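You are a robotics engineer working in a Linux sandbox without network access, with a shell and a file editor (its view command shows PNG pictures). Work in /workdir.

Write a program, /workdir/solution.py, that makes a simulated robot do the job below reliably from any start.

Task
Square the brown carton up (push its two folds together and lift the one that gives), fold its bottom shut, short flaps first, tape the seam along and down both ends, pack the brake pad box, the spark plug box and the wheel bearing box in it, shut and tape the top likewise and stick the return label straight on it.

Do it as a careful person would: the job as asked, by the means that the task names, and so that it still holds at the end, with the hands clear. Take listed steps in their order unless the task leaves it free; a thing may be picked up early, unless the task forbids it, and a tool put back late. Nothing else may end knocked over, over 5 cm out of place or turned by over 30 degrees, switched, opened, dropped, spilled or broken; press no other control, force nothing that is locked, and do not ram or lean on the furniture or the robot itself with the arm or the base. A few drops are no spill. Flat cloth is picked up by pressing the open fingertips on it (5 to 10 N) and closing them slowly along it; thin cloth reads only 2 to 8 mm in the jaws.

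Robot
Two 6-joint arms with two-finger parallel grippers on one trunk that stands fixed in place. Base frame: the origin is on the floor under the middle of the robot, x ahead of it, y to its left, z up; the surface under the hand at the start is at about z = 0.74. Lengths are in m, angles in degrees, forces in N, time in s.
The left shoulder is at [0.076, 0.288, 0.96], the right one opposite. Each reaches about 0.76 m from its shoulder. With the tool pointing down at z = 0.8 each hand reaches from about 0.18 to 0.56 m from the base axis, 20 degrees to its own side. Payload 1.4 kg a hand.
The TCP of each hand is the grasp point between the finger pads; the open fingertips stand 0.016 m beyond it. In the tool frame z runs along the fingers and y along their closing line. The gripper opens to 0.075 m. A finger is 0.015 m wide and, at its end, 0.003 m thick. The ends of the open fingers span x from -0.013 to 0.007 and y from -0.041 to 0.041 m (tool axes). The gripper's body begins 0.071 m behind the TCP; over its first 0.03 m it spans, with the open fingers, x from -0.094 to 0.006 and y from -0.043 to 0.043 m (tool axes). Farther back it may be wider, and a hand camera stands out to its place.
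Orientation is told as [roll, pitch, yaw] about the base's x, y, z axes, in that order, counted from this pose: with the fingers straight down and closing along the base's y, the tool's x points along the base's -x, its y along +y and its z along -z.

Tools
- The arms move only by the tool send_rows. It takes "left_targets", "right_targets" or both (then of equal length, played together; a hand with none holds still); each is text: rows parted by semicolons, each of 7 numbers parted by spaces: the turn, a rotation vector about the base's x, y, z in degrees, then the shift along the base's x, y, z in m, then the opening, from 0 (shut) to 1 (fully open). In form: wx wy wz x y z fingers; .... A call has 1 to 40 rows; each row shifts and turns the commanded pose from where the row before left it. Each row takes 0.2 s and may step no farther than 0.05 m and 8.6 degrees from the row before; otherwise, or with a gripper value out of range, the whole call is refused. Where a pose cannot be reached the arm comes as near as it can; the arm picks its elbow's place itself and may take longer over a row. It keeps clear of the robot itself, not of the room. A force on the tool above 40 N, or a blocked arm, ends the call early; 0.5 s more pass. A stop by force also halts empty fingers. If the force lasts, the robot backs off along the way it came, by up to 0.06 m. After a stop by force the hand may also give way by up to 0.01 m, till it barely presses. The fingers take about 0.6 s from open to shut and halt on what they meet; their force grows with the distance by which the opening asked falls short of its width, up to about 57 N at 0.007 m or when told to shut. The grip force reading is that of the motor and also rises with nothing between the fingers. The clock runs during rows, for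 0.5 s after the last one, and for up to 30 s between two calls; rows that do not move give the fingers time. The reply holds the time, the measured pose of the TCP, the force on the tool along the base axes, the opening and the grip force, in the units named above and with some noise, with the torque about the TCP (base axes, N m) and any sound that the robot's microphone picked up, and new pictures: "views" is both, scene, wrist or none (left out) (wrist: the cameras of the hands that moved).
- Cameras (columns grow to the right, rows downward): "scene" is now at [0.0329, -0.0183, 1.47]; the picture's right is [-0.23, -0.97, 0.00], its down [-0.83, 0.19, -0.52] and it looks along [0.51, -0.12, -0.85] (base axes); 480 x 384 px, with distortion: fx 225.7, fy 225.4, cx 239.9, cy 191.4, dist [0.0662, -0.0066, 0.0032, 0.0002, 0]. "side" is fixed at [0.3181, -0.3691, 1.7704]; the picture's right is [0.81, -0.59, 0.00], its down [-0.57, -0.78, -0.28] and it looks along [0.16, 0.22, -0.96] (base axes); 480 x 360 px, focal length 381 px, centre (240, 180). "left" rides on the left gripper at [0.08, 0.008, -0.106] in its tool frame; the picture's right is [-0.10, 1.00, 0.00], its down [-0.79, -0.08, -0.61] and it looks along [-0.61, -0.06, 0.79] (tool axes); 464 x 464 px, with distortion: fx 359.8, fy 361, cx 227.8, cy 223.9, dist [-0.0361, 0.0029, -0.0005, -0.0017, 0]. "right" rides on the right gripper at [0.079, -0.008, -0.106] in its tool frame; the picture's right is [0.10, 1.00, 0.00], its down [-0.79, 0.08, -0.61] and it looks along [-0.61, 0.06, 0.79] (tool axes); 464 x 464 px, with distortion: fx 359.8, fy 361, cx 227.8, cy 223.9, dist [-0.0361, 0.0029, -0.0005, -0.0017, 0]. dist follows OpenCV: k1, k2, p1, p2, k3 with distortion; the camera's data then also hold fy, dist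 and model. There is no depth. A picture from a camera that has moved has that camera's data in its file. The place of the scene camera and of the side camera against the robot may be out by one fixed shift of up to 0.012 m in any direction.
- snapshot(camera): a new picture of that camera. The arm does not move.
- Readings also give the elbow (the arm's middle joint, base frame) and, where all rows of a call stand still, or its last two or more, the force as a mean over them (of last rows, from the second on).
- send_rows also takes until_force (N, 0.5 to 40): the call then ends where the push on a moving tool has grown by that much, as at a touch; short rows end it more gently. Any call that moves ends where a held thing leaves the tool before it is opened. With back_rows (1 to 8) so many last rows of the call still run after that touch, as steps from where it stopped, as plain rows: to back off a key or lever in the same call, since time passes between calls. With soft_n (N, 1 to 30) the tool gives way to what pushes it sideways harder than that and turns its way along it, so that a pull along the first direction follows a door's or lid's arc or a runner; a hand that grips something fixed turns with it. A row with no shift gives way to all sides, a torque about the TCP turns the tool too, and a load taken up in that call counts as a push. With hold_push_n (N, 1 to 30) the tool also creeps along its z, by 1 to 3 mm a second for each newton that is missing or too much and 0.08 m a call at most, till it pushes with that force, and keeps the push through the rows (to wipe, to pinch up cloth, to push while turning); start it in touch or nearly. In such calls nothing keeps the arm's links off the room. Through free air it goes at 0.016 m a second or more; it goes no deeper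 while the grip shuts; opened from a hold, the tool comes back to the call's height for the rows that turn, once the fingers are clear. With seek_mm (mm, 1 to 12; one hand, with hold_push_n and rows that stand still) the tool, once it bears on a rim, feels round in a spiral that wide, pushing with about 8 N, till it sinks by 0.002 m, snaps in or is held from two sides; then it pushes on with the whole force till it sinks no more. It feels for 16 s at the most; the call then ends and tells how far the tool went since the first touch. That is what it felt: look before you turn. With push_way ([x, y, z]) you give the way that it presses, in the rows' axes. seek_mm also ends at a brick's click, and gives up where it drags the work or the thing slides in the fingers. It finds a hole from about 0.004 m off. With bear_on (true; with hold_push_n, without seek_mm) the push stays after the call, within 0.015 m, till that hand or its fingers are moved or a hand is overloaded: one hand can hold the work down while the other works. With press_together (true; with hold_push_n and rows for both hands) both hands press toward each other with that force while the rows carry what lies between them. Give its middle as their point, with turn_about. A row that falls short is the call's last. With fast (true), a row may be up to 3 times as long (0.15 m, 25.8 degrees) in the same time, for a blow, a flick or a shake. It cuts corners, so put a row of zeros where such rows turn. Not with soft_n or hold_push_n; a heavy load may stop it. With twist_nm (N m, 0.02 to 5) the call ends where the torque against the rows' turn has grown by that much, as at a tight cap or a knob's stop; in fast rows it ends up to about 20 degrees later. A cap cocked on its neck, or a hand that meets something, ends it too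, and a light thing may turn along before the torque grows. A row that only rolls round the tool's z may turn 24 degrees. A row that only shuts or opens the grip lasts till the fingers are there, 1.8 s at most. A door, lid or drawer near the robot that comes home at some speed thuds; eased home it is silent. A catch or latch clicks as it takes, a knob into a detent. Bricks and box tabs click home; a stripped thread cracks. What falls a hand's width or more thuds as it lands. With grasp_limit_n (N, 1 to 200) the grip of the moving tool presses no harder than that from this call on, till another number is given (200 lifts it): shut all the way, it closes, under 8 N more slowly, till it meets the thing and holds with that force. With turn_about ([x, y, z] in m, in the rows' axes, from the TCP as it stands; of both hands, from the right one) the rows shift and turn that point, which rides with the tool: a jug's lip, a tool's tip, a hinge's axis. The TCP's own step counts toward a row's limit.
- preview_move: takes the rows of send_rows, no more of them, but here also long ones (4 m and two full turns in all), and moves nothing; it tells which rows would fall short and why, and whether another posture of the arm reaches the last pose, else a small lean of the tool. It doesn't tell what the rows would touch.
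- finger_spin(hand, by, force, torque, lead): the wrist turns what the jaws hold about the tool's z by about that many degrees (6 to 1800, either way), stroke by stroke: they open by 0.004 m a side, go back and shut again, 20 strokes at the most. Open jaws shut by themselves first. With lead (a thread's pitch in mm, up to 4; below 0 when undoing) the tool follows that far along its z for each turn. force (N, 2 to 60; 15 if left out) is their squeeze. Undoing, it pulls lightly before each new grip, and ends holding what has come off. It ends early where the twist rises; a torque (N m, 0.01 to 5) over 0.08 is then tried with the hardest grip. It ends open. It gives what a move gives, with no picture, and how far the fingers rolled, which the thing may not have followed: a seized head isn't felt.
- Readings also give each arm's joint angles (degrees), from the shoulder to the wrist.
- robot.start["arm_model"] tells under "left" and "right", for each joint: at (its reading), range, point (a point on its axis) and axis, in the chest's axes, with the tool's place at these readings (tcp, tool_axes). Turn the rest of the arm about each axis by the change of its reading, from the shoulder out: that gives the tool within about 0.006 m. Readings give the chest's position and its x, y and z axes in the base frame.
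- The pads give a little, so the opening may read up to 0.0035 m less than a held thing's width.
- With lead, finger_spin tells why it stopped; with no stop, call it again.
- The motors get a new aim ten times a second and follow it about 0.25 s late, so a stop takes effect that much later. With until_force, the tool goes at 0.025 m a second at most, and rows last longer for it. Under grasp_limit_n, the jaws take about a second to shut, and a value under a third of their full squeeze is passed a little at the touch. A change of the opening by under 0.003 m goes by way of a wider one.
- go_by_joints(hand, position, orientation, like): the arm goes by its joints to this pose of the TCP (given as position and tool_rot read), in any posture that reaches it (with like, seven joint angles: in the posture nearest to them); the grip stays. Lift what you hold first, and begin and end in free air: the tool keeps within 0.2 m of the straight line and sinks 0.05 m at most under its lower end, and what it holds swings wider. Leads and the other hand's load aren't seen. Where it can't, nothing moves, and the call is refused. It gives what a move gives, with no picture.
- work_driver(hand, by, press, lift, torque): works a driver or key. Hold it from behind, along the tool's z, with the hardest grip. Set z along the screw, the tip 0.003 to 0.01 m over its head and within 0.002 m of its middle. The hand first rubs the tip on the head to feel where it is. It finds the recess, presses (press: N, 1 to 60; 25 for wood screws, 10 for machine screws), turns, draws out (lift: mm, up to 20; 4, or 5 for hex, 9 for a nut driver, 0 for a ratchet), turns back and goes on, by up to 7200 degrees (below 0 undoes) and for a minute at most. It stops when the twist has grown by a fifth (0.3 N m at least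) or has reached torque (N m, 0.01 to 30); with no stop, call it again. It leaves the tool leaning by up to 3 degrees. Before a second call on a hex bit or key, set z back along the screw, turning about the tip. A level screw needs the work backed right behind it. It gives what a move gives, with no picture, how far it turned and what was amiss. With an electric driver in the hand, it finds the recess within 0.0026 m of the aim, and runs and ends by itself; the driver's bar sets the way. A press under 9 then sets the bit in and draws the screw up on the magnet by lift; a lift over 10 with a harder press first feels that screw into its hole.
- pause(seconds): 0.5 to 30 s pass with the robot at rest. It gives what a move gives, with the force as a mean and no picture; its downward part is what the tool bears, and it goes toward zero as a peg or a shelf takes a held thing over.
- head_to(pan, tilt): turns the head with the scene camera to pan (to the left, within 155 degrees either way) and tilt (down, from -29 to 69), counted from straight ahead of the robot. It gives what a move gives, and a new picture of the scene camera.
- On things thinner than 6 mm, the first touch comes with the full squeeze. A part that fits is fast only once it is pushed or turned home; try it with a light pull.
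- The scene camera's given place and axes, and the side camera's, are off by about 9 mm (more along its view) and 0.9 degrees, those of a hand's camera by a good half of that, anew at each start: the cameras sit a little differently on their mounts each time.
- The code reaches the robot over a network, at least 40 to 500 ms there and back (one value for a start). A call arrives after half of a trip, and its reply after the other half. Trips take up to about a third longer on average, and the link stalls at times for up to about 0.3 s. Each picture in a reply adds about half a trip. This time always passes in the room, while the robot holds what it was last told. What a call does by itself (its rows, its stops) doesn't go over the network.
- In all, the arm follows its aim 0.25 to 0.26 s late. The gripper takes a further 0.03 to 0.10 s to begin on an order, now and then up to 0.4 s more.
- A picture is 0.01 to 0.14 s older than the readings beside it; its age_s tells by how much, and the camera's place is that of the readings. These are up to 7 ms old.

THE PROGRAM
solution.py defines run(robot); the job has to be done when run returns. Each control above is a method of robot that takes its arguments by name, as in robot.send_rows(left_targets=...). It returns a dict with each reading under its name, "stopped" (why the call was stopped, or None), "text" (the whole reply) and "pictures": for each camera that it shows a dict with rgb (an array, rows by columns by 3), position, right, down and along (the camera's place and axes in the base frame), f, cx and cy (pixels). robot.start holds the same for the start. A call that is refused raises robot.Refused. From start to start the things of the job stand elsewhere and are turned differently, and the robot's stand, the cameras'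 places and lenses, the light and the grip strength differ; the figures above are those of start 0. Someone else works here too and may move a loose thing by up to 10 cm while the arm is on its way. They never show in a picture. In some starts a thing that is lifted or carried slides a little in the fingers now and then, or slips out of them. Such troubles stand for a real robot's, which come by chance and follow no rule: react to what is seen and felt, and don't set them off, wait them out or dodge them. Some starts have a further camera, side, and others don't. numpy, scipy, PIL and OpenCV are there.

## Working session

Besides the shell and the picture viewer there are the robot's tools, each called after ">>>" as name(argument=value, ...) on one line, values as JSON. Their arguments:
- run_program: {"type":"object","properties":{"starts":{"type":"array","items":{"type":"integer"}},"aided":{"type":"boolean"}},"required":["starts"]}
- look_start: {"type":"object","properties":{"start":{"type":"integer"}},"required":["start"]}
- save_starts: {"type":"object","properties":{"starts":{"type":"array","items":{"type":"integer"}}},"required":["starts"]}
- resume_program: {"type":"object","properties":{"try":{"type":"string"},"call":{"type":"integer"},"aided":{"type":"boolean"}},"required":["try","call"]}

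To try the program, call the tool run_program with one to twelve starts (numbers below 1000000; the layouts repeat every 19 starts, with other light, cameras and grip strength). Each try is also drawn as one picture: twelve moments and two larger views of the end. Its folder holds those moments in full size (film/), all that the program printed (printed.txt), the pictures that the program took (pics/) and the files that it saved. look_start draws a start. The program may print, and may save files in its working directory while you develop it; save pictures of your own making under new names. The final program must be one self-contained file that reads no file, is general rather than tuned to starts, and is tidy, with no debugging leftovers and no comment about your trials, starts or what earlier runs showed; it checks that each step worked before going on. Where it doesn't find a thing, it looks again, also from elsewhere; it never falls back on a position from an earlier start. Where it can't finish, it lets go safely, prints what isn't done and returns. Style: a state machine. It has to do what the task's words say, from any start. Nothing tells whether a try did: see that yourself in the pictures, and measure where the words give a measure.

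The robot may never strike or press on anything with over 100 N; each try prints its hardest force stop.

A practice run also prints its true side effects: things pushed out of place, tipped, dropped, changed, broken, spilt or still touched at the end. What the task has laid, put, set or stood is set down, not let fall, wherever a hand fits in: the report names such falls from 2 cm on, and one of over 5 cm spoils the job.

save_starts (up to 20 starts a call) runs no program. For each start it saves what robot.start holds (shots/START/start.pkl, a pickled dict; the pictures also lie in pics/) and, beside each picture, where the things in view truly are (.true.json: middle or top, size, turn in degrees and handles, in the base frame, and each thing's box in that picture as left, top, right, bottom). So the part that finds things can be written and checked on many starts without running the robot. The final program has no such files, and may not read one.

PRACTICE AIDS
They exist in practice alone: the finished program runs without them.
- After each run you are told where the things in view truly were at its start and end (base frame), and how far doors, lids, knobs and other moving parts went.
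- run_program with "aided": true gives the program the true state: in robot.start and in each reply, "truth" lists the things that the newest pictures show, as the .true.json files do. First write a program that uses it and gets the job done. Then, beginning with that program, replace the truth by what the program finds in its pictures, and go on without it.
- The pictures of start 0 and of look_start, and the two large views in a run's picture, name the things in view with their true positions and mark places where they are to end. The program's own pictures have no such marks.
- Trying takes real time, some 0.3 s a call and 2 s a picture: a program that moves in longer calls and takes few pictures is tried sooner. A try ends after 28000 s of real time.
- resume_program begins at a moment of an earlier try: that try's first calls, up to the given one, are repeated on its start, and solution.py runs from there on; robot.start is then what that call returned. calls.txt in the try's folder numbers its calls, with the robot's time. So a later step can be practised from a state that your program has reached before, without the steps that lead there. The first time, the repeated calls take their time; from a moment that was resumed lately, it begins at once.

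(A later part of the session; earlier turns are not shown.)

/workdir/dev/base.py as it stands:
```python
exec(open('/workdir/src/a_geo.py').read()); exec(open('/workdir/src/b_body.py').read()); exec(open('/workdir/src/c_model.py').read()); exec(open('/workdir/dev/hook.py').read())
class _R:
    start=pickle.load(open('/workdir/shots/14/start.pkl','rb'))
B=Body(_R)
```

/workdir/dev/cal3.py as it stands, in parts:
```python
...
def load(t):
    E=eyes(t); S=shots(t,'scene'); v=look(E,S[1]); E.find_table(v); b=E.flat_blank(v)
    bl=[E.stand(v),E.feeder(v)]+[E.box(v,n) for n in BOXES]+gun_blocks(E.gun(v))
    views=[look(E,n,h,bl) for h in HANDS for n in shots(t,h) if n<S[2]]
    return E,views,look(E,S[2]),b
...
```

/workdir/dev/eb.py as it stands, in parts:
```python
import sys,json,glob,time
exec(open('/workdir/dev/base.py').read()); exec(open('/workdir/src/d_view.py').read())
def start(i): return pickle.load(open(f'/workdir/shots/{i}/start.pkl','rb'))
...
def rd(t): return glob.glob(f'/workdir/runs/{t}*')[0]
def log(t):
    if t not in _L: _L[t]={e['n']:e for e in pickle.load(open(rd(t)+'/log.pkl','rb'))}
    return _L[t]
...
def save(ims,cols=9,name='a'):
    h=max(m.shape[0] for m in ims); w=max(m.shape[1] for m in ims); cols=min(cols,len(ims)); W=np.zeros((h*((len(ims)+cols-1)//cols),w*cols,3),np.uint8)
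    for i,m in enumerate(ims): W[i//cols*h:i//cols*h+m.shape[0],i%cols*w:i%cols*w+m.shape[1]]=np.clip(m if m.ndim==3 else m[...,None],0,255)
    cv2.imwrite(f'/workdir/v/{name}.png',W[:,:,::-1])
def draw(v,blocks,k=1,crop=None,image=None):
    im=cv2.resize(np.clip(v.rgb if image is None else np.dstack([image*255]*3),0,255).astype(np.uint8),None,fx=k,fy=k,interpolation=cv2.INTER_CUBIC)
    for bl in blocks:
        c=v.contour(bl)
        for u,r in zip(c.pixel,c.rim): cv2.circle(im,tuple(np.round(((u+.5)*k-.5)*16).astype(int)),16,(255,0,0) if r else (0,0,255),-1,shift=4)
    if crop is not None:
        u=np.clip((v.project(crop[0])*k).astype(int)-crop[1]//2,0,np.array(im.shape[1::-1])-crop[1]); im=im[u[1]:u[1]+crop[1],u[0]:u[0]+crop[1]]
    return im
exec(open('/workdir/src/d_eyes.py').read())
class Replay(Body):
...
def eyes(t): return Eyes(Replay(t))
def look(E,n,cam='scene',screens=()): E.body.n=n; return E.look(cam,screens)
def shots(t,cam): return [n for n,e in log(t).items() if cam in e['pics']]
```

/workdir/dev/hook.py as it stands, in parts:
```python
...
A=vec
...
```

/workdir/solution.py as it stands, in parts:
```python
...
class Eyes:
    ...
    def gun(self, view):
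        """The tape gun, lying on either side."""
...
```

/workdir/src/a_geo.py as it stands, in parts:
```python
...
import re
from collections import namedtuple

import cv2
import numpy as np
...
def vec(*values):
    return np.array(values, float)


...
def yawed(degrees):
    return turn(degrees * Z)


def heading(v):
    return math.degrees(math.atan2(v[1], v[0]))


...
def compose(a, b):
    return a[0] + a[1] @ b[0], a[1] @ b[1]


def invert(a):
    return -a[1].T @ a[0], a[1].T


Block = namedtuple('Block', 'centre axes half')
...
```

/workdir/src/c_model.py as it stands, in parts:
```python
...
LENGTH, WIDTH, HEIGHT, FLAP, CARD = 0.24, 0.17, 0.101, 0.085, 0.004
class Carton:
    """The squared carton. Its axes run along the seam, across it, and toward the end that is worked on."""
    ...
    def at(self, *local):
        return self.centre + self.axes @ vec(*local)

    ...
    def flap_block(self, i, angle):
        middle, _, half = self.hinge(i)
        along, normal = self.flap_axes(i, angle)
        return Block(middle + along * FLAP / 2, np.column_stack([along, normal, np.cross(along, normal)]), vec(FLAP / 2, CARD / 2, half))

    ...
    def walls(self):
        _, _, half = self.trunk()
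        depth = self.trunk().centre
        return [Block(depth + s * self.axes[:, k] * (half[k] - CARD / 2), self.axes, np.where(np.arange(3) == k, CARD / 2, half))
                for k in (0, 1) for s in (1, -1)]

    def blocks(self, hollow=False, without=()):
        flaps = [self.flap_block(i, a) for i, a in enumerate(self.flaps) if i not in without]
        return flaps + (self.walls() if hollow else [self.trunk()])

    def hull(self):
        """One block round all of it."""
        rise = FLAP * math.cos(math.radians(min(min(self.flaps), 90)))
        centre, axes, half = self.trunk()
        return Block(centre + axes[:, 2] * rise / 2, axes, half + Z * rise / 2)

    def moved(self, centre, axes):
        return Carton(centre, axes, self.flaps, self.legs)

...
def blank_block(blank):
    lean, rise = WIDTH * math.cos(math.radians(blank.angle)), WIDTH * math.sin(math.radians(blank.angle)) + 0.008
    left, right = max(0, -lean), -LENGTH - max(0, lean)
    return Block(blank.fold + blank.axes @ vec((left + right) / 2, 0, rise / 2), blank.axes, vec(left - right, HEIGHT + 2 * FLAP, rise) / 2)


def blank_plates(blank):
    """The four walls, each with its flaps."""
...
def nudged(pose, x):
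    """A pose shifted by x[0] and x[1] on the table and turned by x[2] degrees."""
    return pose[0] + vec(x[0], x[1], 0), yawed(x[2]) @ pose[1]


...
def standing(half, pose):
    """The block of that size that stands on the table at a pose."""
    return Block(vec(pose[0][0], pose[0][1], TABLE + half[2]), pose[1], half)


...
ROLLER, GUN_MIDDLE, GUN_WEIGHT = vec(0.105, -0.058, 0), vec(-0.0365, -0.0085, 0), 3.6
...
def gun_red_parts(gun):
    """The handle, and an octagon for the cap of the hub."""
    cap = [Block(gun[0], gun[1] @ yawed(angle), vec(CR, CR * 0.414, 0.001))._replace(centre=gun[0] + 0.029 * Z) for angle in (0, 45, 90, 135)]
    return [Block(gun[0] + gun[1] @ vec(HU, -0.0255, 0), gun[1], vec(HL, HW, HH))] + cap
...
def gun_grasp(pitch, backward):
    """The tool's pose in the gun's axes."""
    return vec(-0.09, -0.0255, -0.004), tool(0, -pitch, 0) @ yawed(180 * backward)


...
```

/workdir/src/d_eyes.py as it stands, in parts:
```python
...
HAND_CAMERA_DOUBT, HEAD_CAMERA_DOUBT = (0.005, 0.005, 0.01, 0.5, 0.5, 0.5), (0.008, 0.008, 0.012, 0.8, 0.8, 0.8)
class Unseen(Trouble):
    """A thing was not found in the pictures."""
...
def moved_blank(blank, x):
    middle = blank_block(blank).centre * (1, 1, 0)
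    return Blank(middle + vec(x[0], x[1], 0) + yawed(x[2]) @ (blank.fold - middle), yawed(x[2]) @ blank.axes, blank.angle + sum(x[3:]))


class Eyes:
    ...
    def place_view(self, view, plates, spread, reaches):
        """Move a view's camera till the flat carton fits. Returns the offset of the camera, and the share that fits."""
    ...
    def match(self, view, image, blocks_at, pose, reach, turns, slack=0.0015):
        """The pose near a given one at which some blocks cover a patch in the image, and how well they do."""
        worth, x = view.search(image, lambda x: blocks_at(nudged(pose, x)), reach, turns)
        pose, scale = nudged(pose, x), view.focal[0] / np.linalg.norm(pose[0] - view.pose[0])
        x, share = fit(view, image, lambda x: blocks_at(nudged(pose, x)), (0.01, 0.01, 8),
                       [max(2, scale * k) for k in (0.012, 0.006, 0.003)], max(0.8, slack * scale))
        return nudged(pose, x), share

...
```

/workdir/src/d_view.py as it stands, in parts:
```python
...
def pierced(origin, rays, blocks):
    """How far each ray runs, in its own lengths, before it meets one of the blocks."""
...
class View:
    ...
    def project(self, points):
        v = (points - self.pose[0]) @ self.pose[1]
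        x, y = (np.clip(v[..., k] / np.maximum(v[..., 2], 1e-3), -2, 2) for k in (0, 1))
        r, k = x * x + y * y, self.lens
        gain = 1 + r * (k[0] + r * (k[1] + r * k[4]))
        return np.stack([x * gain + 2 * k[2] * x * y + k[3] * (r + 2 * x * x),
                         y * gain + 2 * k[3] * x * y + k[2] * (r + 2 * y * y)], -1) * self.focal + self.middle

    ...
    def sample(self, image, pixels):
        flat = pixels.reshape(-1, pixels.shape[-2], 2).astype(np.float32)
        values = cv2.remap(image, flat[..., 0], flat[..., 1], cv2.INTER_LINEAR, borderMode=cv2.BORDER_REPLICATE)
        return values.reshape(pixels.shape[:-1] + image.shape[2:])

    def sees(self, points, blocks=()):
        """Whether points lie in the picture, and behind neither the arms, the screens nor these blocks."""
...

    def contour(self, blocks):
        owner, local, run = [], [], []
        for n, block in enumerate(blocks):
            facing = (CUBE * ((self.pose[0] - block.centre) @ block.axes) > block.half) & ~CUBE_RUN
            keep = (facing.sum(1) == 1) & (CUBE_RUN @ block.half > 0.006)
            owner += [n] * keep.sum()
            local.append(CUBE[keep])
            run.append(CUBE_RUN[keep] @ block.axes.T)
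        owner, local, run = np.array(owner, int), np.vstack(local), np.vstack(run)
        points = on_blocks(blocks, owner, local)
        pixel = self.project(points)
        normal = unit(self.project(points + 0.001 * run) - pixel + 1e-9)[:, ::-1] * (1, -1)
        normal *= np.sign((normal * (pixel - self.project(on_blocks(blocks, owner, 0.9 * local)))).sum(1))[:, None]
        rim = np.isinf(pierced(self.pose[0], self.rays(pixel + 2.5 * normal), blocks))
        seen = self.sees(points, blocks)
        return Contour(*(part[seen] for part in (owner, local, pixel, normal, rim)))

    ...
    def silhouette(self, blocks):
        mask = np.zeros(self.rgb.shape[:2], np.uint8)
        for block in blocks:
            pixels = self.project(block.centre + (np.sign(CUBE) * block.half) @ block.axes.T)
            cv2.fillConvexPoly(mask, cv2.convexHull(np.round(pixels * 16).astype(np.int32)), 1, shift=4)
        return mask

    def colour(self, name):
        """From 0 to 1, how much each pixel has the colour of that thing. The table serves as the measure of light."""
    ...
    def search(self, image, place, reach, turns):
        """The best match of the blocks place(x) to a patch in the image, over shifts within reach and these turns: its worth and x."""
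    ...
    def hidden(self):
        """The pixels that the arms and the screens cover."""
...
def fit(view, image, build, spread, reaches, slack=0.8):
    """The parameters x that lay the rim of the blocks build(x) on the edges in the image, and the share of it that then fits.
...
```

```bash
cd /workdir && cat > dev/stages.py <<'E'
exec(open('/workdir/dev/eb.py').read())
ns={}; 
def thaw(o):
    if isinstance(o,tuple) and o and isinstance(o[0],str) and o[0][:1]=='$':
        return Carton(np.array(o[1]),np.array(o[2]),o[3],o[4]) if o[0]=='$C' else np.array(o[1]) if o[0]=='$A' else globals()[o[1]](*thaw(o[2]))
    if isinstance(o,dict): return {k:thaw(v) for k,v in o.items()}
    if isinstance(o,(list,tuple)): return type(o)(thaw(v) for v in o)
    return o
def stages(lo=42,hi=74):
    out=[]
    for k in range(lo,hi+1):
        t='%03d_start14'%k
        if not glob.glob(f'/workdir/runs/{t}/marks.pkl'): continue
        M=pickle.load(open(rd(t)+'/marks.pkl','rb')); S=shots(t,'scene')
        for m in M[1:]:
            j=thaw(m['job']); n=[n for n in S if m['n']-1<=n<=m['n']]
            if n and (j['carton'] or j['blank']) and log(t)[n[-1]]['r']['left_position'][1]>0.5 and log(t)[n[-1]]['r']['right_position'][1]<-0.5: out.append((t,n[-1],m['state'],j))
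    return out
E
cat > /tmp/y.py <<'E'
exec(open('/workdir/dev/stages.py').read())
S=stages(); ims=[]; seen=set(); keep=[]
for t,n,st,j in S:
    K=j['carton']; key=(st,j['face'],K and (round(K.axes[2,2]),round(heading(K.axes[:,0])/20),len(j['things']),*np.round(np.array(K.flaps)/25)))
    if key in seen: continue
    seen.add(key); keep.append((t,n)); E=eyes(t); v=look(E,n); c=K.centre if K else blank_block(j['blank']).centre
    print(len(ims),t[:3],n,st,K and np.round(K.flaps),end='; '); ims.append(draw(v,[],2,(c,260)))
pickle.dump(keep,open('/tmp/keep.pkl','wb')); save(ims,7)
E
python3 /tmp/y.py
```

```text
0 042 19 straighten None; 1 042 19 square None; 2 043 33 stand_up None; 3 047 55 fold_short [ 0. -0.  0.  0.]; 4 047 64 fold_long [ 96. 101.   0.   0.]; 5 047 75 fold_long [96. 94. -1.  0.]; 6 052 112 take_gun [92. 94. 48. 48.]; 7 052 123 take_gun [92. 94. 53. 48.]; 8 052 123 tape [92. 94. 53. 48.]; 9 058 244 turn_over [92. 94. 90. 90.]; 10 059 255 turn_over [92. 93. 90. 90.]; 11 059 266 turn_over [0. 0. 0. 0.]; 12 059 277 turn_over [0. 0. 0. 0.]; 13 059 277 pack [0. 0. 0. 0.]; 14 060 284 end [0. 0. 0. 0.]; 15 061 266 turn_over [ 0. -0.  0.  1.]; 16 061 304 pack [ 0. -0.  0.  1.]; 17 061 329 pack [ 0. -0.  0.  1.]; 18 061 353 pack [ 0. -0.  0.  1.]; 19 061 353 fold_short [ 0. -0.  0.  1.]; 20 062 364 fold_short [ 0. -0.  0.  1.]; 21 063 375 fold_long [96. 60.  0.  1.]; 22 063 386 fold_long [96. 60.  0.  1.]; 23 063 436 take_gun [92. 89. 48. 48.]; 24 064 448 take_gun [92. 89. 53. 48.]; 25 074 619 end [90. 90. 90. 90.]; 
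```

View /workdir/v/a.png

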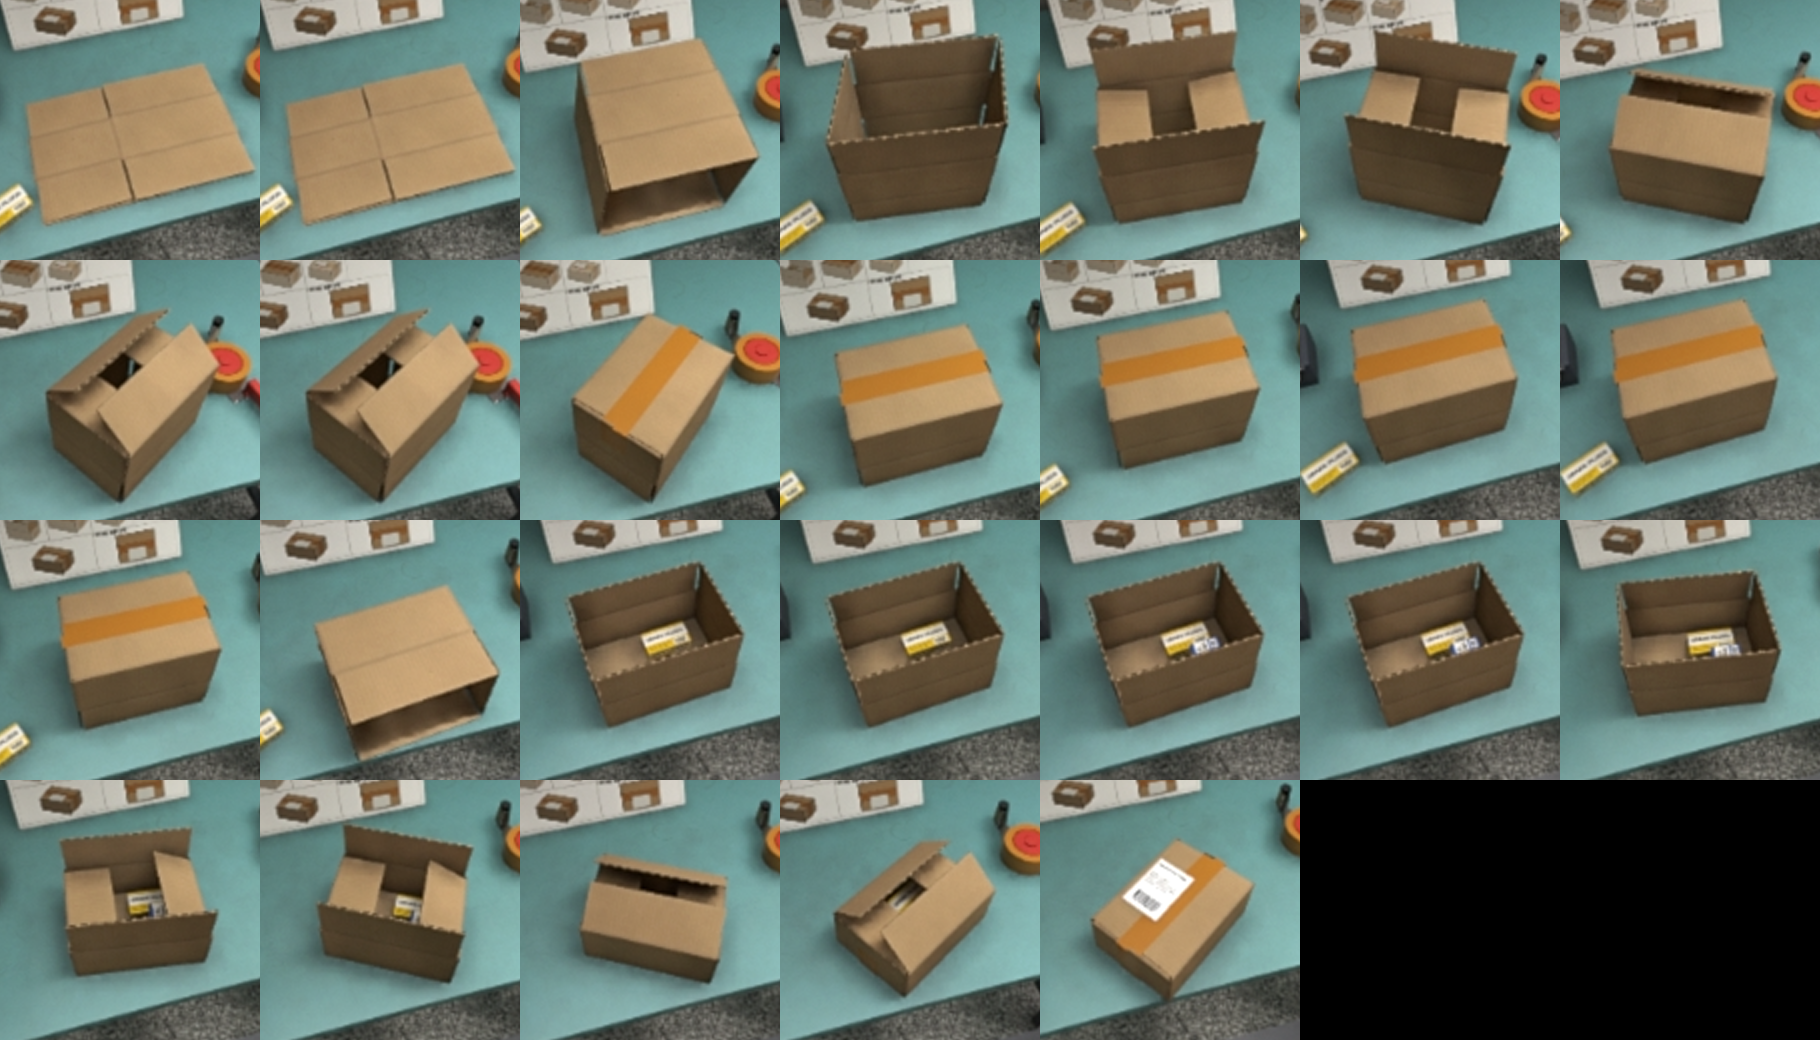

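```bash
cd /workdir && cat >> src/d_eyes.py <<'E'

    # ------------------------------------------------------------ the carton

    def card(self, view):
        """The colour of card, but not where the other things are."""
        return view.colour('card') * (1 - view.colour('red'))

    def blank(self, view, guess):
        """The carton before it is square, near a guess or else at any angle of its walls."""
        image, middle, found = self.card(view), blank_block(guess).centre * (1, 1, 0), []
        for angle in (guess.angle, 0, 20, 45, 70, 90, 115, 140):
            blank = guess._replace(fold=guess.fold + middle - blank_block(guess._replace(angle=angle)).centre * (1, 1, 0), angle=angle)
            blank = moved_blank(blank, view.search(image, lambda x: blank_plates(moved_blank(blank, x)), 0.15, range(-30, 31, 6))[1])
            x, share = fit(view, image, lambda x: blank_plates(moved_blank(blank, x)), (0.01, 0.01, 8, 15), (6, 4, 2))
            found.append((share, moved_blank(blank, x)))
            if share > 0.85:
                break
        share, blank = max(found, key=lambda match: match[0])
        if share < 0.6:
            raise Unseen('the carton is not seen')
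        return blank._replace(angle=max(blank.angle, 0.0))

    def flap_angles(self, view, image, carton):
        """The angles at which the flaps' edges best lie on steps of colour or of brightness."""
        flaps, light = list(carton.flaps), np.log(view.rgb.sum(-1) + 30)
        for i in (2, 3, 0, 1):
            angles, merits = np.arange(-15, 130 if i < 2 else 94, 3.0), []
            others = Carton(carton.centre, carton.axes, flaps, carton.legs).blocks(hollow=True, without=[i])
            for angle in angles:
                contour = view.contour([carton.flap_block(i, angle)], others)
                keep = contour.local[:, 0] > -0.7
                sides = [contour.pixel[keep] + k * contour.normal[keep] for k in (-1.2, 1.2)]
                steps = [np.abs(np.subtract(*(view.sample(part, side) for side in sides))) for part in (image, 3 * light)] if keep.any() else [0 * X] * 2
                weight = np.where(contour.local[keep, 0] == 1, 2, 1) if keep.any() else 0
                merits.append(((np.minimum(np.maximum(*steps), 1) - 0.4) * weight).sum() - min(abs(angle - carton.flaps[i]) / 8, 4))
            flaps[i] = float(angles[np.argmax(merits)])
        return flaps

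    def carton(self, view, guess, reach=0.15):
        """The squared carton near a guess, and the share of its outline that fits."""
        image, carton = self.card(view), guess
        for turns in (range(-36, 37, 6), [0]):
            pose, share = self.match(view, image, lambda pose: carton.moved(*pose).blocks(), (carton.centre, carton.axes), reach, turns)
            carton, reach = guess.moved(*pose), 0.01
            if carton.axes[2, 2] < 0.5 or min(carton.flaps) == 90:
                break
            carton.flaps = self.flap_angles(view, image, carton)
        return carton, share
E
python3 - <<'E'
s=open('/workdir/src/d_view.py').read()
s=s.replace("    def contour(self, blocks):\n","    def contour(self, blocks, screens=()):\n").replace("        seen = self.sees(points, blocks)\n","        seen = self.sees(points, [*blocks, *screens])\n")
open('/workdir/src/d_view.py','w').write(s)
E
cat > /tmp/y.py <<'E'
exec(open('/workdir/dev/stages.py').read())
keep=pickle.load(open('/tmp/keep.pkl','rb')); S=[s for s in stages() if s[:2] in keep]; rng=np.random.default_rng(0); ims=[]
E=eyes(S[0][0]); v=look(E,S[0][1]); mount=E.place_view(v,blank_plates(S[0][3]['blank']._replace(angle=0.5)),HEAD_CAMERA_DOUBT,(10,5,2))[0]; print(mount); last=None
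for t,n,st,j in S:
    if (t,n)==last or (t[:3]=='059' and n>255) or t[:3]=='060': continue
    last=t,n; E=eyes(t); E.mounts['scene']=mount; v=look(E,n,'scene',list(j['things'].values())); K=j['carton']; x=rng.uniform(-1,1,3)*(0.07,0.07,20); t0=time.time()
    if K:
        g=K.moved(*nudged((K.centre,K.axes),x))
        if K.axes[2,2]>.5 and min(K.flaps)<89: g.flaps=[max(0,a+rng.uniform(-15,15)) if rng.random()<0.8 or i>1 else rng.choice([0,95]) for i,a in enumerate(g.flaps)]
        R,sh=E.carton(v,g); print(t[:3],n,st,((R.centre-K.centre)[:2]*1e3).round(),round(heading(R.axes[:,0])-heading(K.axes[:,0]),1),'sh %.2f'%sh,np.round(K.flaps),np.round(g.flaps),np.round(R.flaps),'%.1fs'%(time.time()-t0))
    else:
        b=j['blank']; R=E.blank(v,moved_blank(b._replace(angle=86),x)); print(t[:3],n,st,((R.fold-b.fold)*1e3).round(),round(heading(R.axes[:,0])-heading(b.axes[:,0]),1),b.angle,round(R.angle,1),'%.1fs'%(time.time()-t0))
E
python3 /tmp/y.py
```

```text
[-0.0024 -0.0045  0.0058  0.0595 -0.1053  0.2733]
042 19 straighten [-1. -0. -0.] 0.2 2 0.4 0.2s
043 33 stand_up [ 3. -0. -0.] -0.2 79.6 80.5 0.1s
047 55 fold_short [-12. -10.] -21.0 sh 0.43 [ 0. -0.  0.  0.] [ 0. 11.  7. 11.] [ 6.  3. 24. 12.] 0.7s
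047 64 fold_long [15. -1.] -2.5 sh 0.76 [ 96. 101.   0.   0.] [ 85. 105.   0.  14.] [ 96. 114. -15.   9.] 0.7s
047 75 fold_long [13. -2.] 0.1 sh 0.67 [96. 94. -1.  0.] [85. 94.  0. 13.] [ 87. 105. -12.  12.] 0.7s
052 112 take_gun [1. 1.] -1.5 sh 0.80 [92. 94. 48. 48.] [ 87. 105.  52.  58.] [84.  6. 66. 72.] 0.6s
052 123 take_gun [-0.  2.] 0.2 sh 0.88 [92. 94. 53. 48.] [87. 92. 45. 45.] [87. 93. 57. 48.] 0.6s
058 244 turn_over [3. 1.] 0.3 sh 0.88 [92. 94. 90. 90.] [92. 94. 90. 90.] [92. 94. 90. 90.] 0.1s
059 255 turn_over [2. 0.] -1.4 sh 0.91 [92. 93. 90. 90.] [92. 93. 90. 90.] [92. 93. 90. 90.] 0.1s
061 266 turn_over [-0.  0.] -0.0 sh 0.91 [ 0. -0.  0.  1.] [ 0. -0.  0.  1.] [ 0. -0.  0.  1.] 0.1s
061 304 pack [-1. -1.] -0.1 sh 0.98 [ 0. -0.  0.  1.] [95.  0. 15.  0.] [ 0.  3. -6.  6.] 0.6s
061 329 pack [ 1. -2.] -0.7 sh 0.98 [ 0. -0.  0.  1.] [ 0.  6.  0. 14.] [ 0.  3. -3.  9.] 0.6s
061 353 pack [-1. -1.] -0.1 sh 0.98 [ 0. -0.  0.  1.] [95. 14. 10.  0.] [ 0.  3. -3.  9.] 0.6s
062 364 fold_short [ 1. -4.] 0.1 sh 0.99 [ 0. -0.  0.  1.] [ 0. 95.  7.  0.] [-3.  3. -3.  9.] 0.6s
063 375 fold_long [ 3. -2.] 2.2 sh 0.87 [96. 60.  0.  1.] [109.  71.   0.  15.] [99. 57. -6.  6.] 0.6s
063 386 fold_long [ 7. -6.] 0.5 sh 0.81 [96. 60.  0.  1.] [ 0. 54.  2.  3.] [105.   6. -12.   9.] 0.7s
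063 436 take_gun [-3. -1.] 1.2 sh 0.87 [92. 89. 48. 48.] [106.  90.  58.  45.] [12. 84. 69. 75.] 0.6s
064 448 take_gun [-1.  1.] -0.1 sh 0.73 [92. 89. 53. 48.] [102.  85.  57.  54.] [-12.  90. -15.  48.] 0.5s
074 619 end [1. 2.] 0.3 sh 1.00 [90. 90. 90. 90.] [90. 90. 90. 90.] [90. 87. 84. 87.] 0.6s
```

```bash
cd /workdir && python3 - <<'E'
s=open('/workdir/src/d_eyes.py').read()
a=s.index("    def flap_angles(")
s=s[:a]+'''    def flap_angles(self, view, image, carton):
        """The flaps' angles that best explain where there is card and how it is shaded."""
        pixels = np.argwhere(cv2.dilate(view.silhouette(Carton(carton.centre, carton.axes, [-15] * 4, carton.legs).blocks()), np.ones((3, 3))) & ~view.hidden())
        is_card, light = image[tuple(pixels.T)], np.log(view.rgb[tuple(pixels.T)].sum(-1) + 30)
        origin, rays = view.pose[0], view.rays(pixels[:, ::-1].astype(float))

        def cast(block):
            depth = pierced(origin, rays, [block])
            spot = (origin + np.minimum(depth, 9)[:, None] * rays - block.centre) @ block.axes / block.half
            face = np.argmax(np.abs(spot), axis=1)
            return depth, block.axes.T[face] * np.sign(spot[np.arange(len(face)), face])[:, None]

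        def nearest(a, b):
            front = a[0] < b[0]
            return np.where(front, a[0], b[0]), np.where(front[:, None], a[1], b[1])

        def cost(depth, normal):
            seen = np.isfinite(depth)
            both = seen & (is_card > 0.5)
            rise = (origin[2] + depth[both] * rays[both, 2] - carton.at(0, 0, HEIGHT / 2)[2])[:, None]
            terms = np.c_[np.ones(both.sum()), normal[both], normal[both, 2:] * np.minimum(rise, 0), np.minimum(rise, 0)]
            weights = np.linalg.solve(terms.T @ terms + 1e-3 * np.eye(6), terms.T @ light[both])
            return (np.abs(is_card - seen).sum() + np.minimum(((terms @ weights - light[both]) / 0.4) ** 2, 1).sum()) / len(seen)

        flaps, body = list(carton.flaps), reduce(nearest, map(cast, carton.walls() + [standing(vec(LENGTH, WIDTH, CARD) / 2, (carton.centre, carton.axes))]))
        for i in (2, 3, 0, 1, 2, 3):
            rest = reduce(nearest, [cast(carton.flap_block(k, flaps[k])) for k in range(4) if k != i], body)
            angles = np.arange(-12, 112 if i < 2 else 92, 4.0)
            flaps[i] = float(min(angles, key=lambda a: cost(*nearest(rest, cast(carton.flap_block(i, a)))) + 0.006 * min(abs(a - carton.flaps[i]) / 30, 1)))
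        return flaps

    def carton(self, view, guess, reach=0.15):
        """The squared carton near a guess, and the share of its outline that fits."""
        image, found = self.card(view), []
        loose = guess.axes[2, 2] > 0.5 and min(guess.flaps) < 90

        def varied(carton, x):
            return Carton(*nudged((carton.centre, carton.axes), x), np.add(carton.flaps, x[3:] if len(x) > 3 else 0), carton.legs)

        def refined(carton, reaches):
            x, share = fit(view, image, lambda x: varied(carton, x).blocks(), (0.012, 0.012, 10) + (5,) * 4 * loose, reaches)
            return varied(carton, x), share

        near = varied(guess, view.search(image, lambda x: varied(guess, x).blocks(), reach, (-20, 0, 20))[1] * (1, 1, 0))
        for degrees in (0, 12, -12, 24, -24, 40, -40):
            found.append(refined(varied(near, view.search(image, lambda x: varied(near, x).blocks(), 0.03, [degrees])[1]), (6, 4, 2)))
            if found[-1][1] > 0.92:
                break
        carton, share = max(found, key=lambda match: match[1])
        if loose:
            carton.flaps = self.flap_angles(view, image, carton)
            carton, share = refined(carton, (3, 2))
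        return carton, share
'''
open('/workdir/src/d_eyes.py','w').write(s)
s=open('/workdir/src/a_geo.py').read()
s=s.replace("from collections import namedtuple\n","from collections import namedtuple\nfrom functools import reduce\n")
open('/workdir/src/a_geo.py','w').write(s)
E
python3 /tmp/y.py
```

```text
[-0.0024 -0.0045  0.0058  0.0595 -0.1053  0.2733]
042 19 straighten [-1. -0. -0.] 0.2 2 0.4 0.2s
043 33 stand_up [ 3. -0. -0.] -0.2 79.6 80.5 0.2sTraceback (most recent call last):
  File "/tmp/y.py", line 10, in <module>
    R,sh=E.carton(v,g); print(t[:3],n,st,((R.centre-K.centre)[:2]*1e3).round(),round(heading(R.axes[:,0])-heading(K.axes[:,0]),1),'sh %.2f'%sh,np.round(K.flaps),np.round(g.flaps),np.round(R.flaps),'%.1fs'%(time.time()-t0))
         ~~~~~~~~^^^^^
  File "<string>", line 282, in carton
  File "<string>", line 277, in refined
TypeError: can't multiply sequence by non-int of type 'numpy.bool'
```

```bash
cd /workdir && sed -i 's/loose = guess.axes\[2, 2\] > 0.5 and min(guess.flaps) < 90/loose = bool(guess.axes[2, 2] > 0.5 and min(guess.flaps) < 90)/' src/d_eyes.py && python3 /tmp/y.py
```

```text
[-0.0024 -0.0045  0.0058  0.0595 -0.1053  0.2733]
042 19 straighten [-1. -0. -0.] 0.2 2 0.4 0.2s
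043 33 stand_up [ 3. -0. -0.] -0.2 79.6 80.5 0.1s
047 55 fold_short [6. 1.] -1.0 sh 0.74 [ 0. -0.  0.  0.] [ 0. 11.  7. 11.] [32. -2. -2.  8.] 1.2s
047 64 fold_long [12. -1.] -2.8 sh 0.76 [ 96. 101.   0.   0.] [ 85. 105.   0.  14.] [ 84. 108.  -2.   5.] 1.1s
047 75 fold_long [12. -1.] -0.0 sh 0.56 [96. 94. -1.  0.] [85. 94.  0. 13.] [ 84. 104.  -3.  27.] 1.1s
052 112 take_gun [1. 2.] -0.8 sh 0.94 [92. 94. 48. 48.] [ 87. 105.  52.  58.] [104. 104.  66.  53.] 0.6s
052 123 take_gun [1. 2.] 0.4 sh 0.82 [92. 94. 53. 48.] [87. 92. 45. 45.] [88. 92. 59. 61.] 1.2s
058 244 turn_over [3. 1.] 0.3 sh 0.89 [92. 94. 90. 90.] [92. 94. 90. 90.] [92. 94. 90. 90.] 0.4s
059 255 turn_over [2. 0.] -1.4 sh 0.91 [92. 93. 90. 90.] [92. 93. 90. 90.] [92. 93. 90. 90.] 0.4s
061 266 turn_over [-0.  0.] 0.0 sh 0.91 [ 0. -0.  0.  1.] [ 0. -0.  0.  1.] [ 0. -0.  0.  1.] 0.9s
061 304 pack [-0. -2.] -0.4 sh 0.99 [ 0. -0.  0.  1.] [95.  0. 15.  0.] [-0.  2.  1.  7.] 0.5s
061 329 pack [ 0. -2.] -0.4 sh 0.99 [ 0. -0.  0.  1.] [ 0.  6.  0. 14.] [-0.  2. -1.  7.] 0.8s
061 353 pack [-0. -2.] -0.4 sh 0.98 [ 0. -0.  0.  1.] [95. 14. 10.  0.] [-0.  2.  0.  7.] 1.2s
062 364 fold_short [ 0. -3.] 0.4 sh 1.00 [ 0. -0.  0.  1.] [ 0. 95.  7.  0.] [-1.  2. -2.  8.] 1.6s
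063 375 fold_long [ 2. -2.] 2.1 sh 0.92 [96. 60.  0.  1.] [109.  71.   0.  15.] [100.  60.  -1.   5.] 1.8s
063 386 fold_long [ 0. -3.] 0.1 sh 0.84 [96. 60.  0.  1.] [ 0. 54.  2.  3.] [100.  64.   1.   4.] 2.9s
063 436 take_gun [-4. -1.] 0.6 sh 0.95 [92. 89. 48. 48.] [106.  90.  58.  45.] [92. 92. 68. 49.] 0.8s
064 448 take_gun [-0.  1.] 0.1 sh 0.96 [92. 89. 53. 48.] [102.  85.  57.  54.] [92. 88. 55. 57.] 1.0s
074 619 end [1. 2.] 0.2 sh 1.00 [90. 90. 90. 90.] [90. 90. 90. 90.] [85. 85. 86. 88.] 1.0s
```

```bash
cd /workdir && cat > /tmp/z.py <<'E'
exec(open('/workdir/dev/stages.py').read())
S=[s for s in stages() if (s[0][:3],s[1]) in [('047',55),('047',64),('047',75),('052',112),('063',386)]]; ims=[]
mount=A(-0.0024,-0.0045,0.0058,0.0595,-0.1053,0.2733)
for t,n,st,j in S[:5]:
    E=eyes(t); E.mounts['scene']=mount; v=look(E,n,'scene',list(j['things'].values())); K=j['carton']
    ims.append(draw(v,[K.blocks()],3,(K.centre,380))); T=tru(t,n); print({k[13:]:x['now'] for k,x in T.items() if 'now' in x},T['brown carton']['tilt'])
save(ims,5)
E
python3 /tmp/z.py
```

```text
{'right bottom flap': -0.1, 'right wall': 79.3, 'right top flap': -0.1} 90
{'right wall': 87.7, 'right bottom flap': 100.7} 90
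{'right wall': 92.1, 'right bottom flap': 93.7, 'right top flap': -0.1, 'front bottom flap': -1.4} 90
{'right bottom flap': 93.7} 90
{'right top flap': 60.4} 90
```

View /workdir/v/a.png

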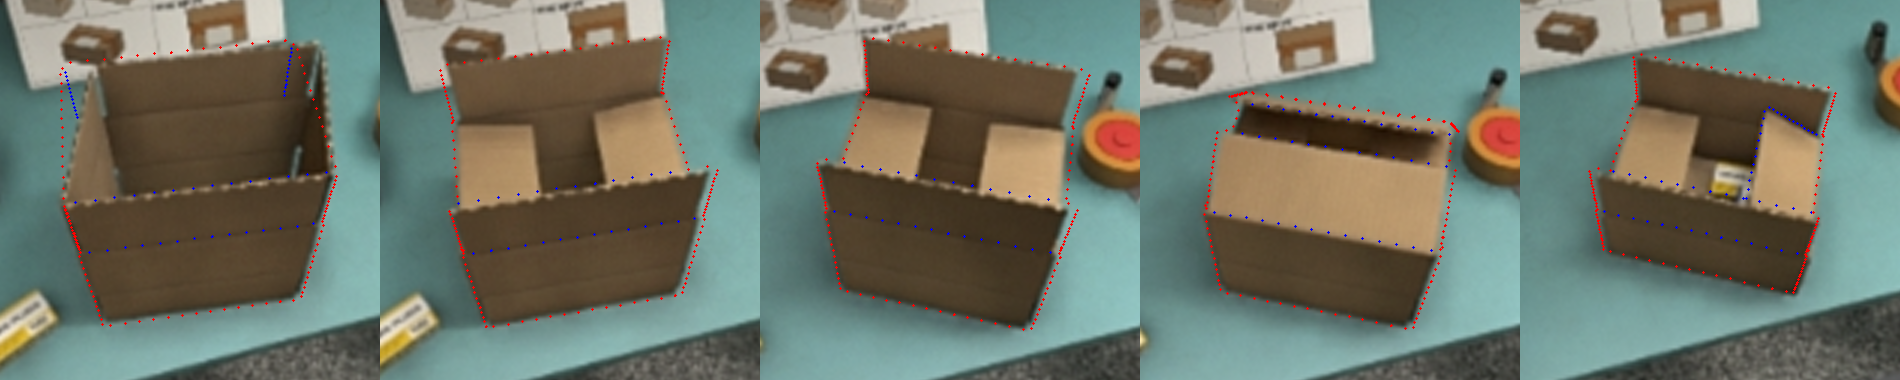

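```bash
cd /workdir && cat > /tmp/z.py <<'E'
exec(open('/workdir/dev/stages.py').read())
done=set()
for t in ('047_start14','052_start14','063_start14','061_start14'):
  for n,e in log(t).items():
    T=tru(t,n)
    if 'brown carton' not in T or T['brown carton']['tilt'] not in (90,) : continue
    c=T['brown carton']; R=yawed(c['yaw'])
    for k,x in T.items():
        if k.startswith('brown') and k not in done and (abs(x.get('now',0))<1.5 and 'flap' in k or abs(x.get('now',90)-90)<1 and 'flap' not in k):
            done.add(k); print(t[:3],n,k[13:],(R.T@(A(*x['centre'])-A(*c['centre']))).round(4),x.get('size'),x.get('foot_top_z'),x.get('now'))
E
python3 /tmp/z.py
```

```text
047 51  [0. 0. 0.] [0.24, 0.101, 0.004] [0.826, 0.927] NoneTraceback (most recent call last):
  File "/tmp/z.py", line 10, in <module>
    done.add(k); print(t[:3],n,k[13:],(R.T@(A(*x['centre'])-A(*c['centre']))).round(4),x.get('size'),x.get('foot_top_z'),x.get('now'))
                                               ~^^^^^^^^^^
KeyError: 'centre'
```

```bash
cd /workdir && sed -i "s/if k.startswith('brown') and/if 'centre' in x and k.startswith('brown') and/" /tmp/z.py && python3 /tmp/z.py
```

```text
047 51  [0. 0. 0.] [0.24, 0.101, 0.004] [0.826, 0.927] None
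047 51 back bottom flap [0.0316 0.1691 0.094 ] None None 1.4
047 51 right bottom flap [0.1379 0.0834 0.09  ] None None -0.1
047 51 front bottom flap [0.    0.    0.094] None None 1.0
047 51 left bottom flap [-0.1062  0.0857  0.09  ] None None 0.0
047 51 back top flap [ 0.0325  0.1702 -0.093 ] None None -0.6
047 51 right top flap [ 0.1379  0.0834 -0.089 ] None None -0.1
047 52 left top flap [-0.1062  0.0857 -0.089 ] None None 0.0
047 60 front top flap [-0.0001  0.001  -0.093 ] None None 0.4
047 69 right wall [ 0.1218  0.088  -0.001 ] None None 89.5
047 69 left wall [-0.122   0.0867  0.    ] None None 89.5
047 69 back wall [-0.0001  0.1736  0.    ] None None 90.5
```

```bash
cd /workdir && python3 - <<'E'
s=open('/workdir/src/c_model.py').read()
s=s.replace('''    def hull(self):''','''    def plates(self, shear=0.0):
        """The flaps, walls and legs or floor as the cameras see them, with the end walls out of square by shear."""
        up, ends, flaps, rest = self.axes[:, 2], self.axes @ yawed(shear), [], []
        for i, angle in enumerate(np.radians(self.flaps)):
            sign, span, drop = 1 - 2 * (i % 2), LENGTH if i > 1 else WIDTH, HEIGHT / 2 - CARD * (i < 2)
            out = sign * (self.axes[:, 1] if i > 1 else ends[:, 0])
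            middle = self.centre + sign * (ends[:, 1] * WIDTH if i > 1 else self.axes[:, 0] * LENGTH) / 2
            wall = np.column_stack([up, out, np.cross(up, out)])
            flap, half = wall @ yawed(-math.degrees(angle)), vec(FLAP, CARD, span - 2 * CARD) / 2
            flaps.append(Block(middle + up * drop + flap @ (half * (1, 1, 0)), flap, half))
            rest.append(Block(middle + out * CARD / 2, wall, vec(HEIGHT, CARD, span) / 2))
            rest += [Block(middle + out * CARD / 2 - up * (drop + FLAP / 2), wall, half)] * self.legs
        return flaps + rest + [Block(self.at(0, 0, -HEIGHT / 2), self.axes, vec(LENGTH, WIDTH, CARD) / 2)] * (not self.legs)

    def hull(self):''')
open('/workdir/src/c_model.py','w').write(s)
s=open('/workdir/src/d_eyes.py').read()
s=s.replace("def flap_angles(self, view, image, carton):","def flap_angles(self, view, image, carton, shear):")
a=s.index("        flaps, body = list(carton.flaps)")
s=s[:a]+'''        def flap(i, angle):
            return cast(Carton(carton.centre, carton.axes, [angle] * 4).plates(shear)[i])

        flaps = list(carton.flaps)
        body = reduce(nearest, map(cast, carton.plates(shear)[4:] + [standing(vec(LENGTH, WIDTH, CARD) / 2, (carton.centre, carton.axes))]))
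        for i in (2, 3, 0, 1):
            rest = reduce(nearest, [flap(k, flaps[k]) for k in range(4) if k != i], body)
            angles = np.arange(-12, 112 if i < 2 else 92, 4.0)
            flaps[i] = float(min(angles, key=lambda a: cost(*nearest(rest, flap(i, a))) + 0.008 * min(abs(a - carton.flaps[i]) / 30, 1)))
        return flaps

    def carton(self, view, guess, reach=0.15):
        """The squared carton near a guess, and the share of its outline that fits."""
        image, found = self.card(view), []
        loose = guess.axes[2, 2] > 0.5 and min(guess.flaps) < 90
        spread = np.r_[0.012, 0.012, 10, 12 if guess.legs and max(guess.flaps) < 60 else 2, [4] * 4 if loose else []]

        def varied(carton, x):
            return Carton(*nudged((carton.centre, carton.axes), x), np.add(carton.flaps, x[4:] if len(x) > 4 else 0), carton.legs)

        def refined(carton, shear, reaches):
            x, share = fit(view, image, lambda x: varied(carton, x).plates(shear + x[3]), spread, reaches)
            return varied(carton, x), shear + x[3], share

        near = varied(guess, view.search(image, lambda x: varied(guess, x).blocks(), reach, (-20, 0, 20))[1] * (1, 1, 0))
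        for degrees in (0, 12, -12, 24, -24, 40, -40):
            found.append(refined(varied(near, view.search(image, lambda x: varied(near, x).blocks(), 0.03, [degrees])[1]), 0, (6, 4, 2)))
            if found[-1][2] > 0.85:
                break
        carton, shear, share = max(found, key=lambda match: match[2])
        if loose:
            carton.flaps = self.flap_angles(view, image, carton, shear)
            carton, shear, share = refined(carton, shear, (3, 2))
        return carton, share
'''
open('/workdir/src/d_eyes.py','w').write(s)
E
python3 /tmp/y.py
```

```text
[-0.0024 -0.0045  0.0058  0.0595 -0.1053  0.2733]
042 19 straighten [-1. -0. -0.] 0.2 2 0.4 0.1s
043 33 stand_up [ 3. -0. -0.] -0.2 79.6 80.5 0.1s
047 55 fold_short [  1. -13.] -0.4 sh 0.98 [ 0. -0.  0.  0.] [ 0. 11.  7. 11.] [ 2.  1. -6.  8.] 0.6s
047 64 fold_long [ 5. -0.] 0.5 sh 0.97 [ 96. 101.   0.   0.] [ 85. 105.   0.  14.] [ 84. 108.  -3.   5.] 0.6s
047 75 fold_long [6. 3.] -0.1 sh 0.93 [96. 94. -1.  0.] [85. 94.  0. 13.] [ 88. 104.  -2.  -5.] 0.5s
052 112 take_gun [1. 0.] -1.5 sh 0.97 [92. 94. 48. 48.] [ 87. 105.  52.  58.] [ 85. 108.  52.  52.] 0.6s
052 123 take_gun [0. 3.] 0.8 sh 0.86 [92. 94. 53. 48.] [87. 92. 45. 45.] [100.  92.  56.  91.] 0.6s
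058 244 turn_over [2. 1.] 1.3 sh 0.91 [92. 94. 90. 90.] [92. 94. 90. 90.] [92. 94. 90. 90.] 0.1s
059 255 turn_over [ 1. -0.] 0.4 sh 0.91 [92. 93. 90. 90.] [92. 93. 90. 90.] [92. 93. 90. 90.] 0.1s
061 266 turn_over [ 1. -1.] 0.2 sh 0.99 [ 0. -0.  0.  1.] [ 0. -0.  0.  1.] [ 0. -0.  0.  1.] 0.1s
061 304 pack [ 1. -1.] -0.4 sh 0.98 [ 0. -0.  0.  1.] [95.  0. 15.  0.] [ 3.  3. -1.  9.] 0.7s
061 329 pack [ 1. -1.] -0.3 sh 0.99 [ 0. -0.  0.  1.] [ 0.  6.  0. 14.] [ 3.  3. -3.  9.] 0.6s
061 353 pack [ 1. -1.] -0.4 sh 0.97 [ 0. -0.  0.  1.] [95. 14. 10.  0.] [ 4.  3. -1.  9.] 0.6s
062 364 fold_short [ 1. -1.] -0.3 sh 0.95 [ 0. -0.  0.  1.] [ 0. 95.  7.  0.] [ 1.  2. -5.  9.] 1.4s
063 375 fold_long [ 1. -1.] -0.4 sh 1.00 [96. 60.  0.  1.] [109.  71.   0.  15.] [104.  60.  -3.   6.] 0.5s
063 386 fold_long [ 0. -1.] -0.5 sh 1.00 [96. 60.  0.  1.] [ 0. 54.  2.  3.] [104.  60.  -3.   5.] 0.5s
063 436 take_gun [-2. -1.] -0.4 sh 0.99 [92. 89. 48. 48.] [106.  90.  58.  45.] [108. 108.  66.  52.] 0.5s
064 448 take_gun [ 1. -0.] 1.0 sh 0.94 [92. 89. 53. 48.] [102.  85.  57.  54.] [100.  88.  54.  62.] 0.5s
074 619 end [2. 1.] 0.8 sh 0.98 [90. 90. 90. 90.] [90. 90. 90. 90.] [86. 92. 87. 87.] 0.5s
```

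```bash
cd /workdir && python3 - <<'E'
s=open('/workdir/src/d_eyes.py').read()
s=s.replace("""        for i in (2, 3, 0, 1):
            rest = reduce""","""        for i in (2, 3, 0, 1):
            if i < 2 and min(flaps[2:]) > 35:
                break
            rest = reduce""").replace("112 if i < 2 else 92","105 if i < 2 else 65")
open('/workdir/src/d_eyes.py','w').write(s)
E
cat > /tmp/z.py <<'E'
exec(open('/workdir/dev/stages.py').read())
for t in ('067_start0','067_start13','068_start14','069_start14','070_start14'): print(t,{c:shots(t,c) for c in ('right','left','scene')})
for t in sorted(glob.glob('runs/0[2-6]*')):
    t=t[5:]
    try: r=[n for n in shots(t,'right') if 0.015<log(t)[n]['r']['right_opening']<0.03]
    except Exception: continue
    if r: print(t,r)
E
python3 /tmp/z.py
```

```text
067_start0 {'right': [9, 23, 37, 46], 'left': [8], 'scene': [3, 4, 7, 12, 15, 18, 19, 20, 21, 35, 45, 49, 52, 55, 63, 64]}
067_start13 {'right': [9, 23, 37, 46], 'left': [8], 'scene': [3, 4, 7, 12, 15, 18, 19, 20, 21, 35, 45, 49, 52, 55, 63, 64]}
068_start14 {'right': [], 'left': [477], 'scene': [476]}
069_start14 {'right': [], 'left': [], 'scene': []}
070_start14 {'right': [534], 'left': [531], 'scene': [527]}
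033_start14 [167]
036_start14 [209, 212, 215, 219]
054_start14 [133]
067_start0 [46]
067_start13 [46]
067_start2 [46]
067_start7 [46]
```

```bash
cd /workdir && cat > /tmp/z.py <<'E'
exec(open('/workdir/dev/stages.py').read())
ims=[]
for t,n in [('067_start0',46),('067_start13',46),('067_start2',46),('036_start14',212)]:
    E=eyes(t); v=look(E,n,'right'); gun=compose(E.body.pose('right'),invert(gun_grasp(20,True)))
    im=draw(v,[gun_red_parts(gun)[:1]]); 
    for p in (gun[0]+gun[1]@ROLLER+0.025*gun[1][:,2],gun[0]+0.029*gun[1][:,2]): cv2.circle(im,tuple(v.project(p).astype(int).tolist()),4,(0,0,255),-1)
    ims.append(im)
save(ims,4)
E
python3 /tmp/z.py
```

```text
(no output)
```

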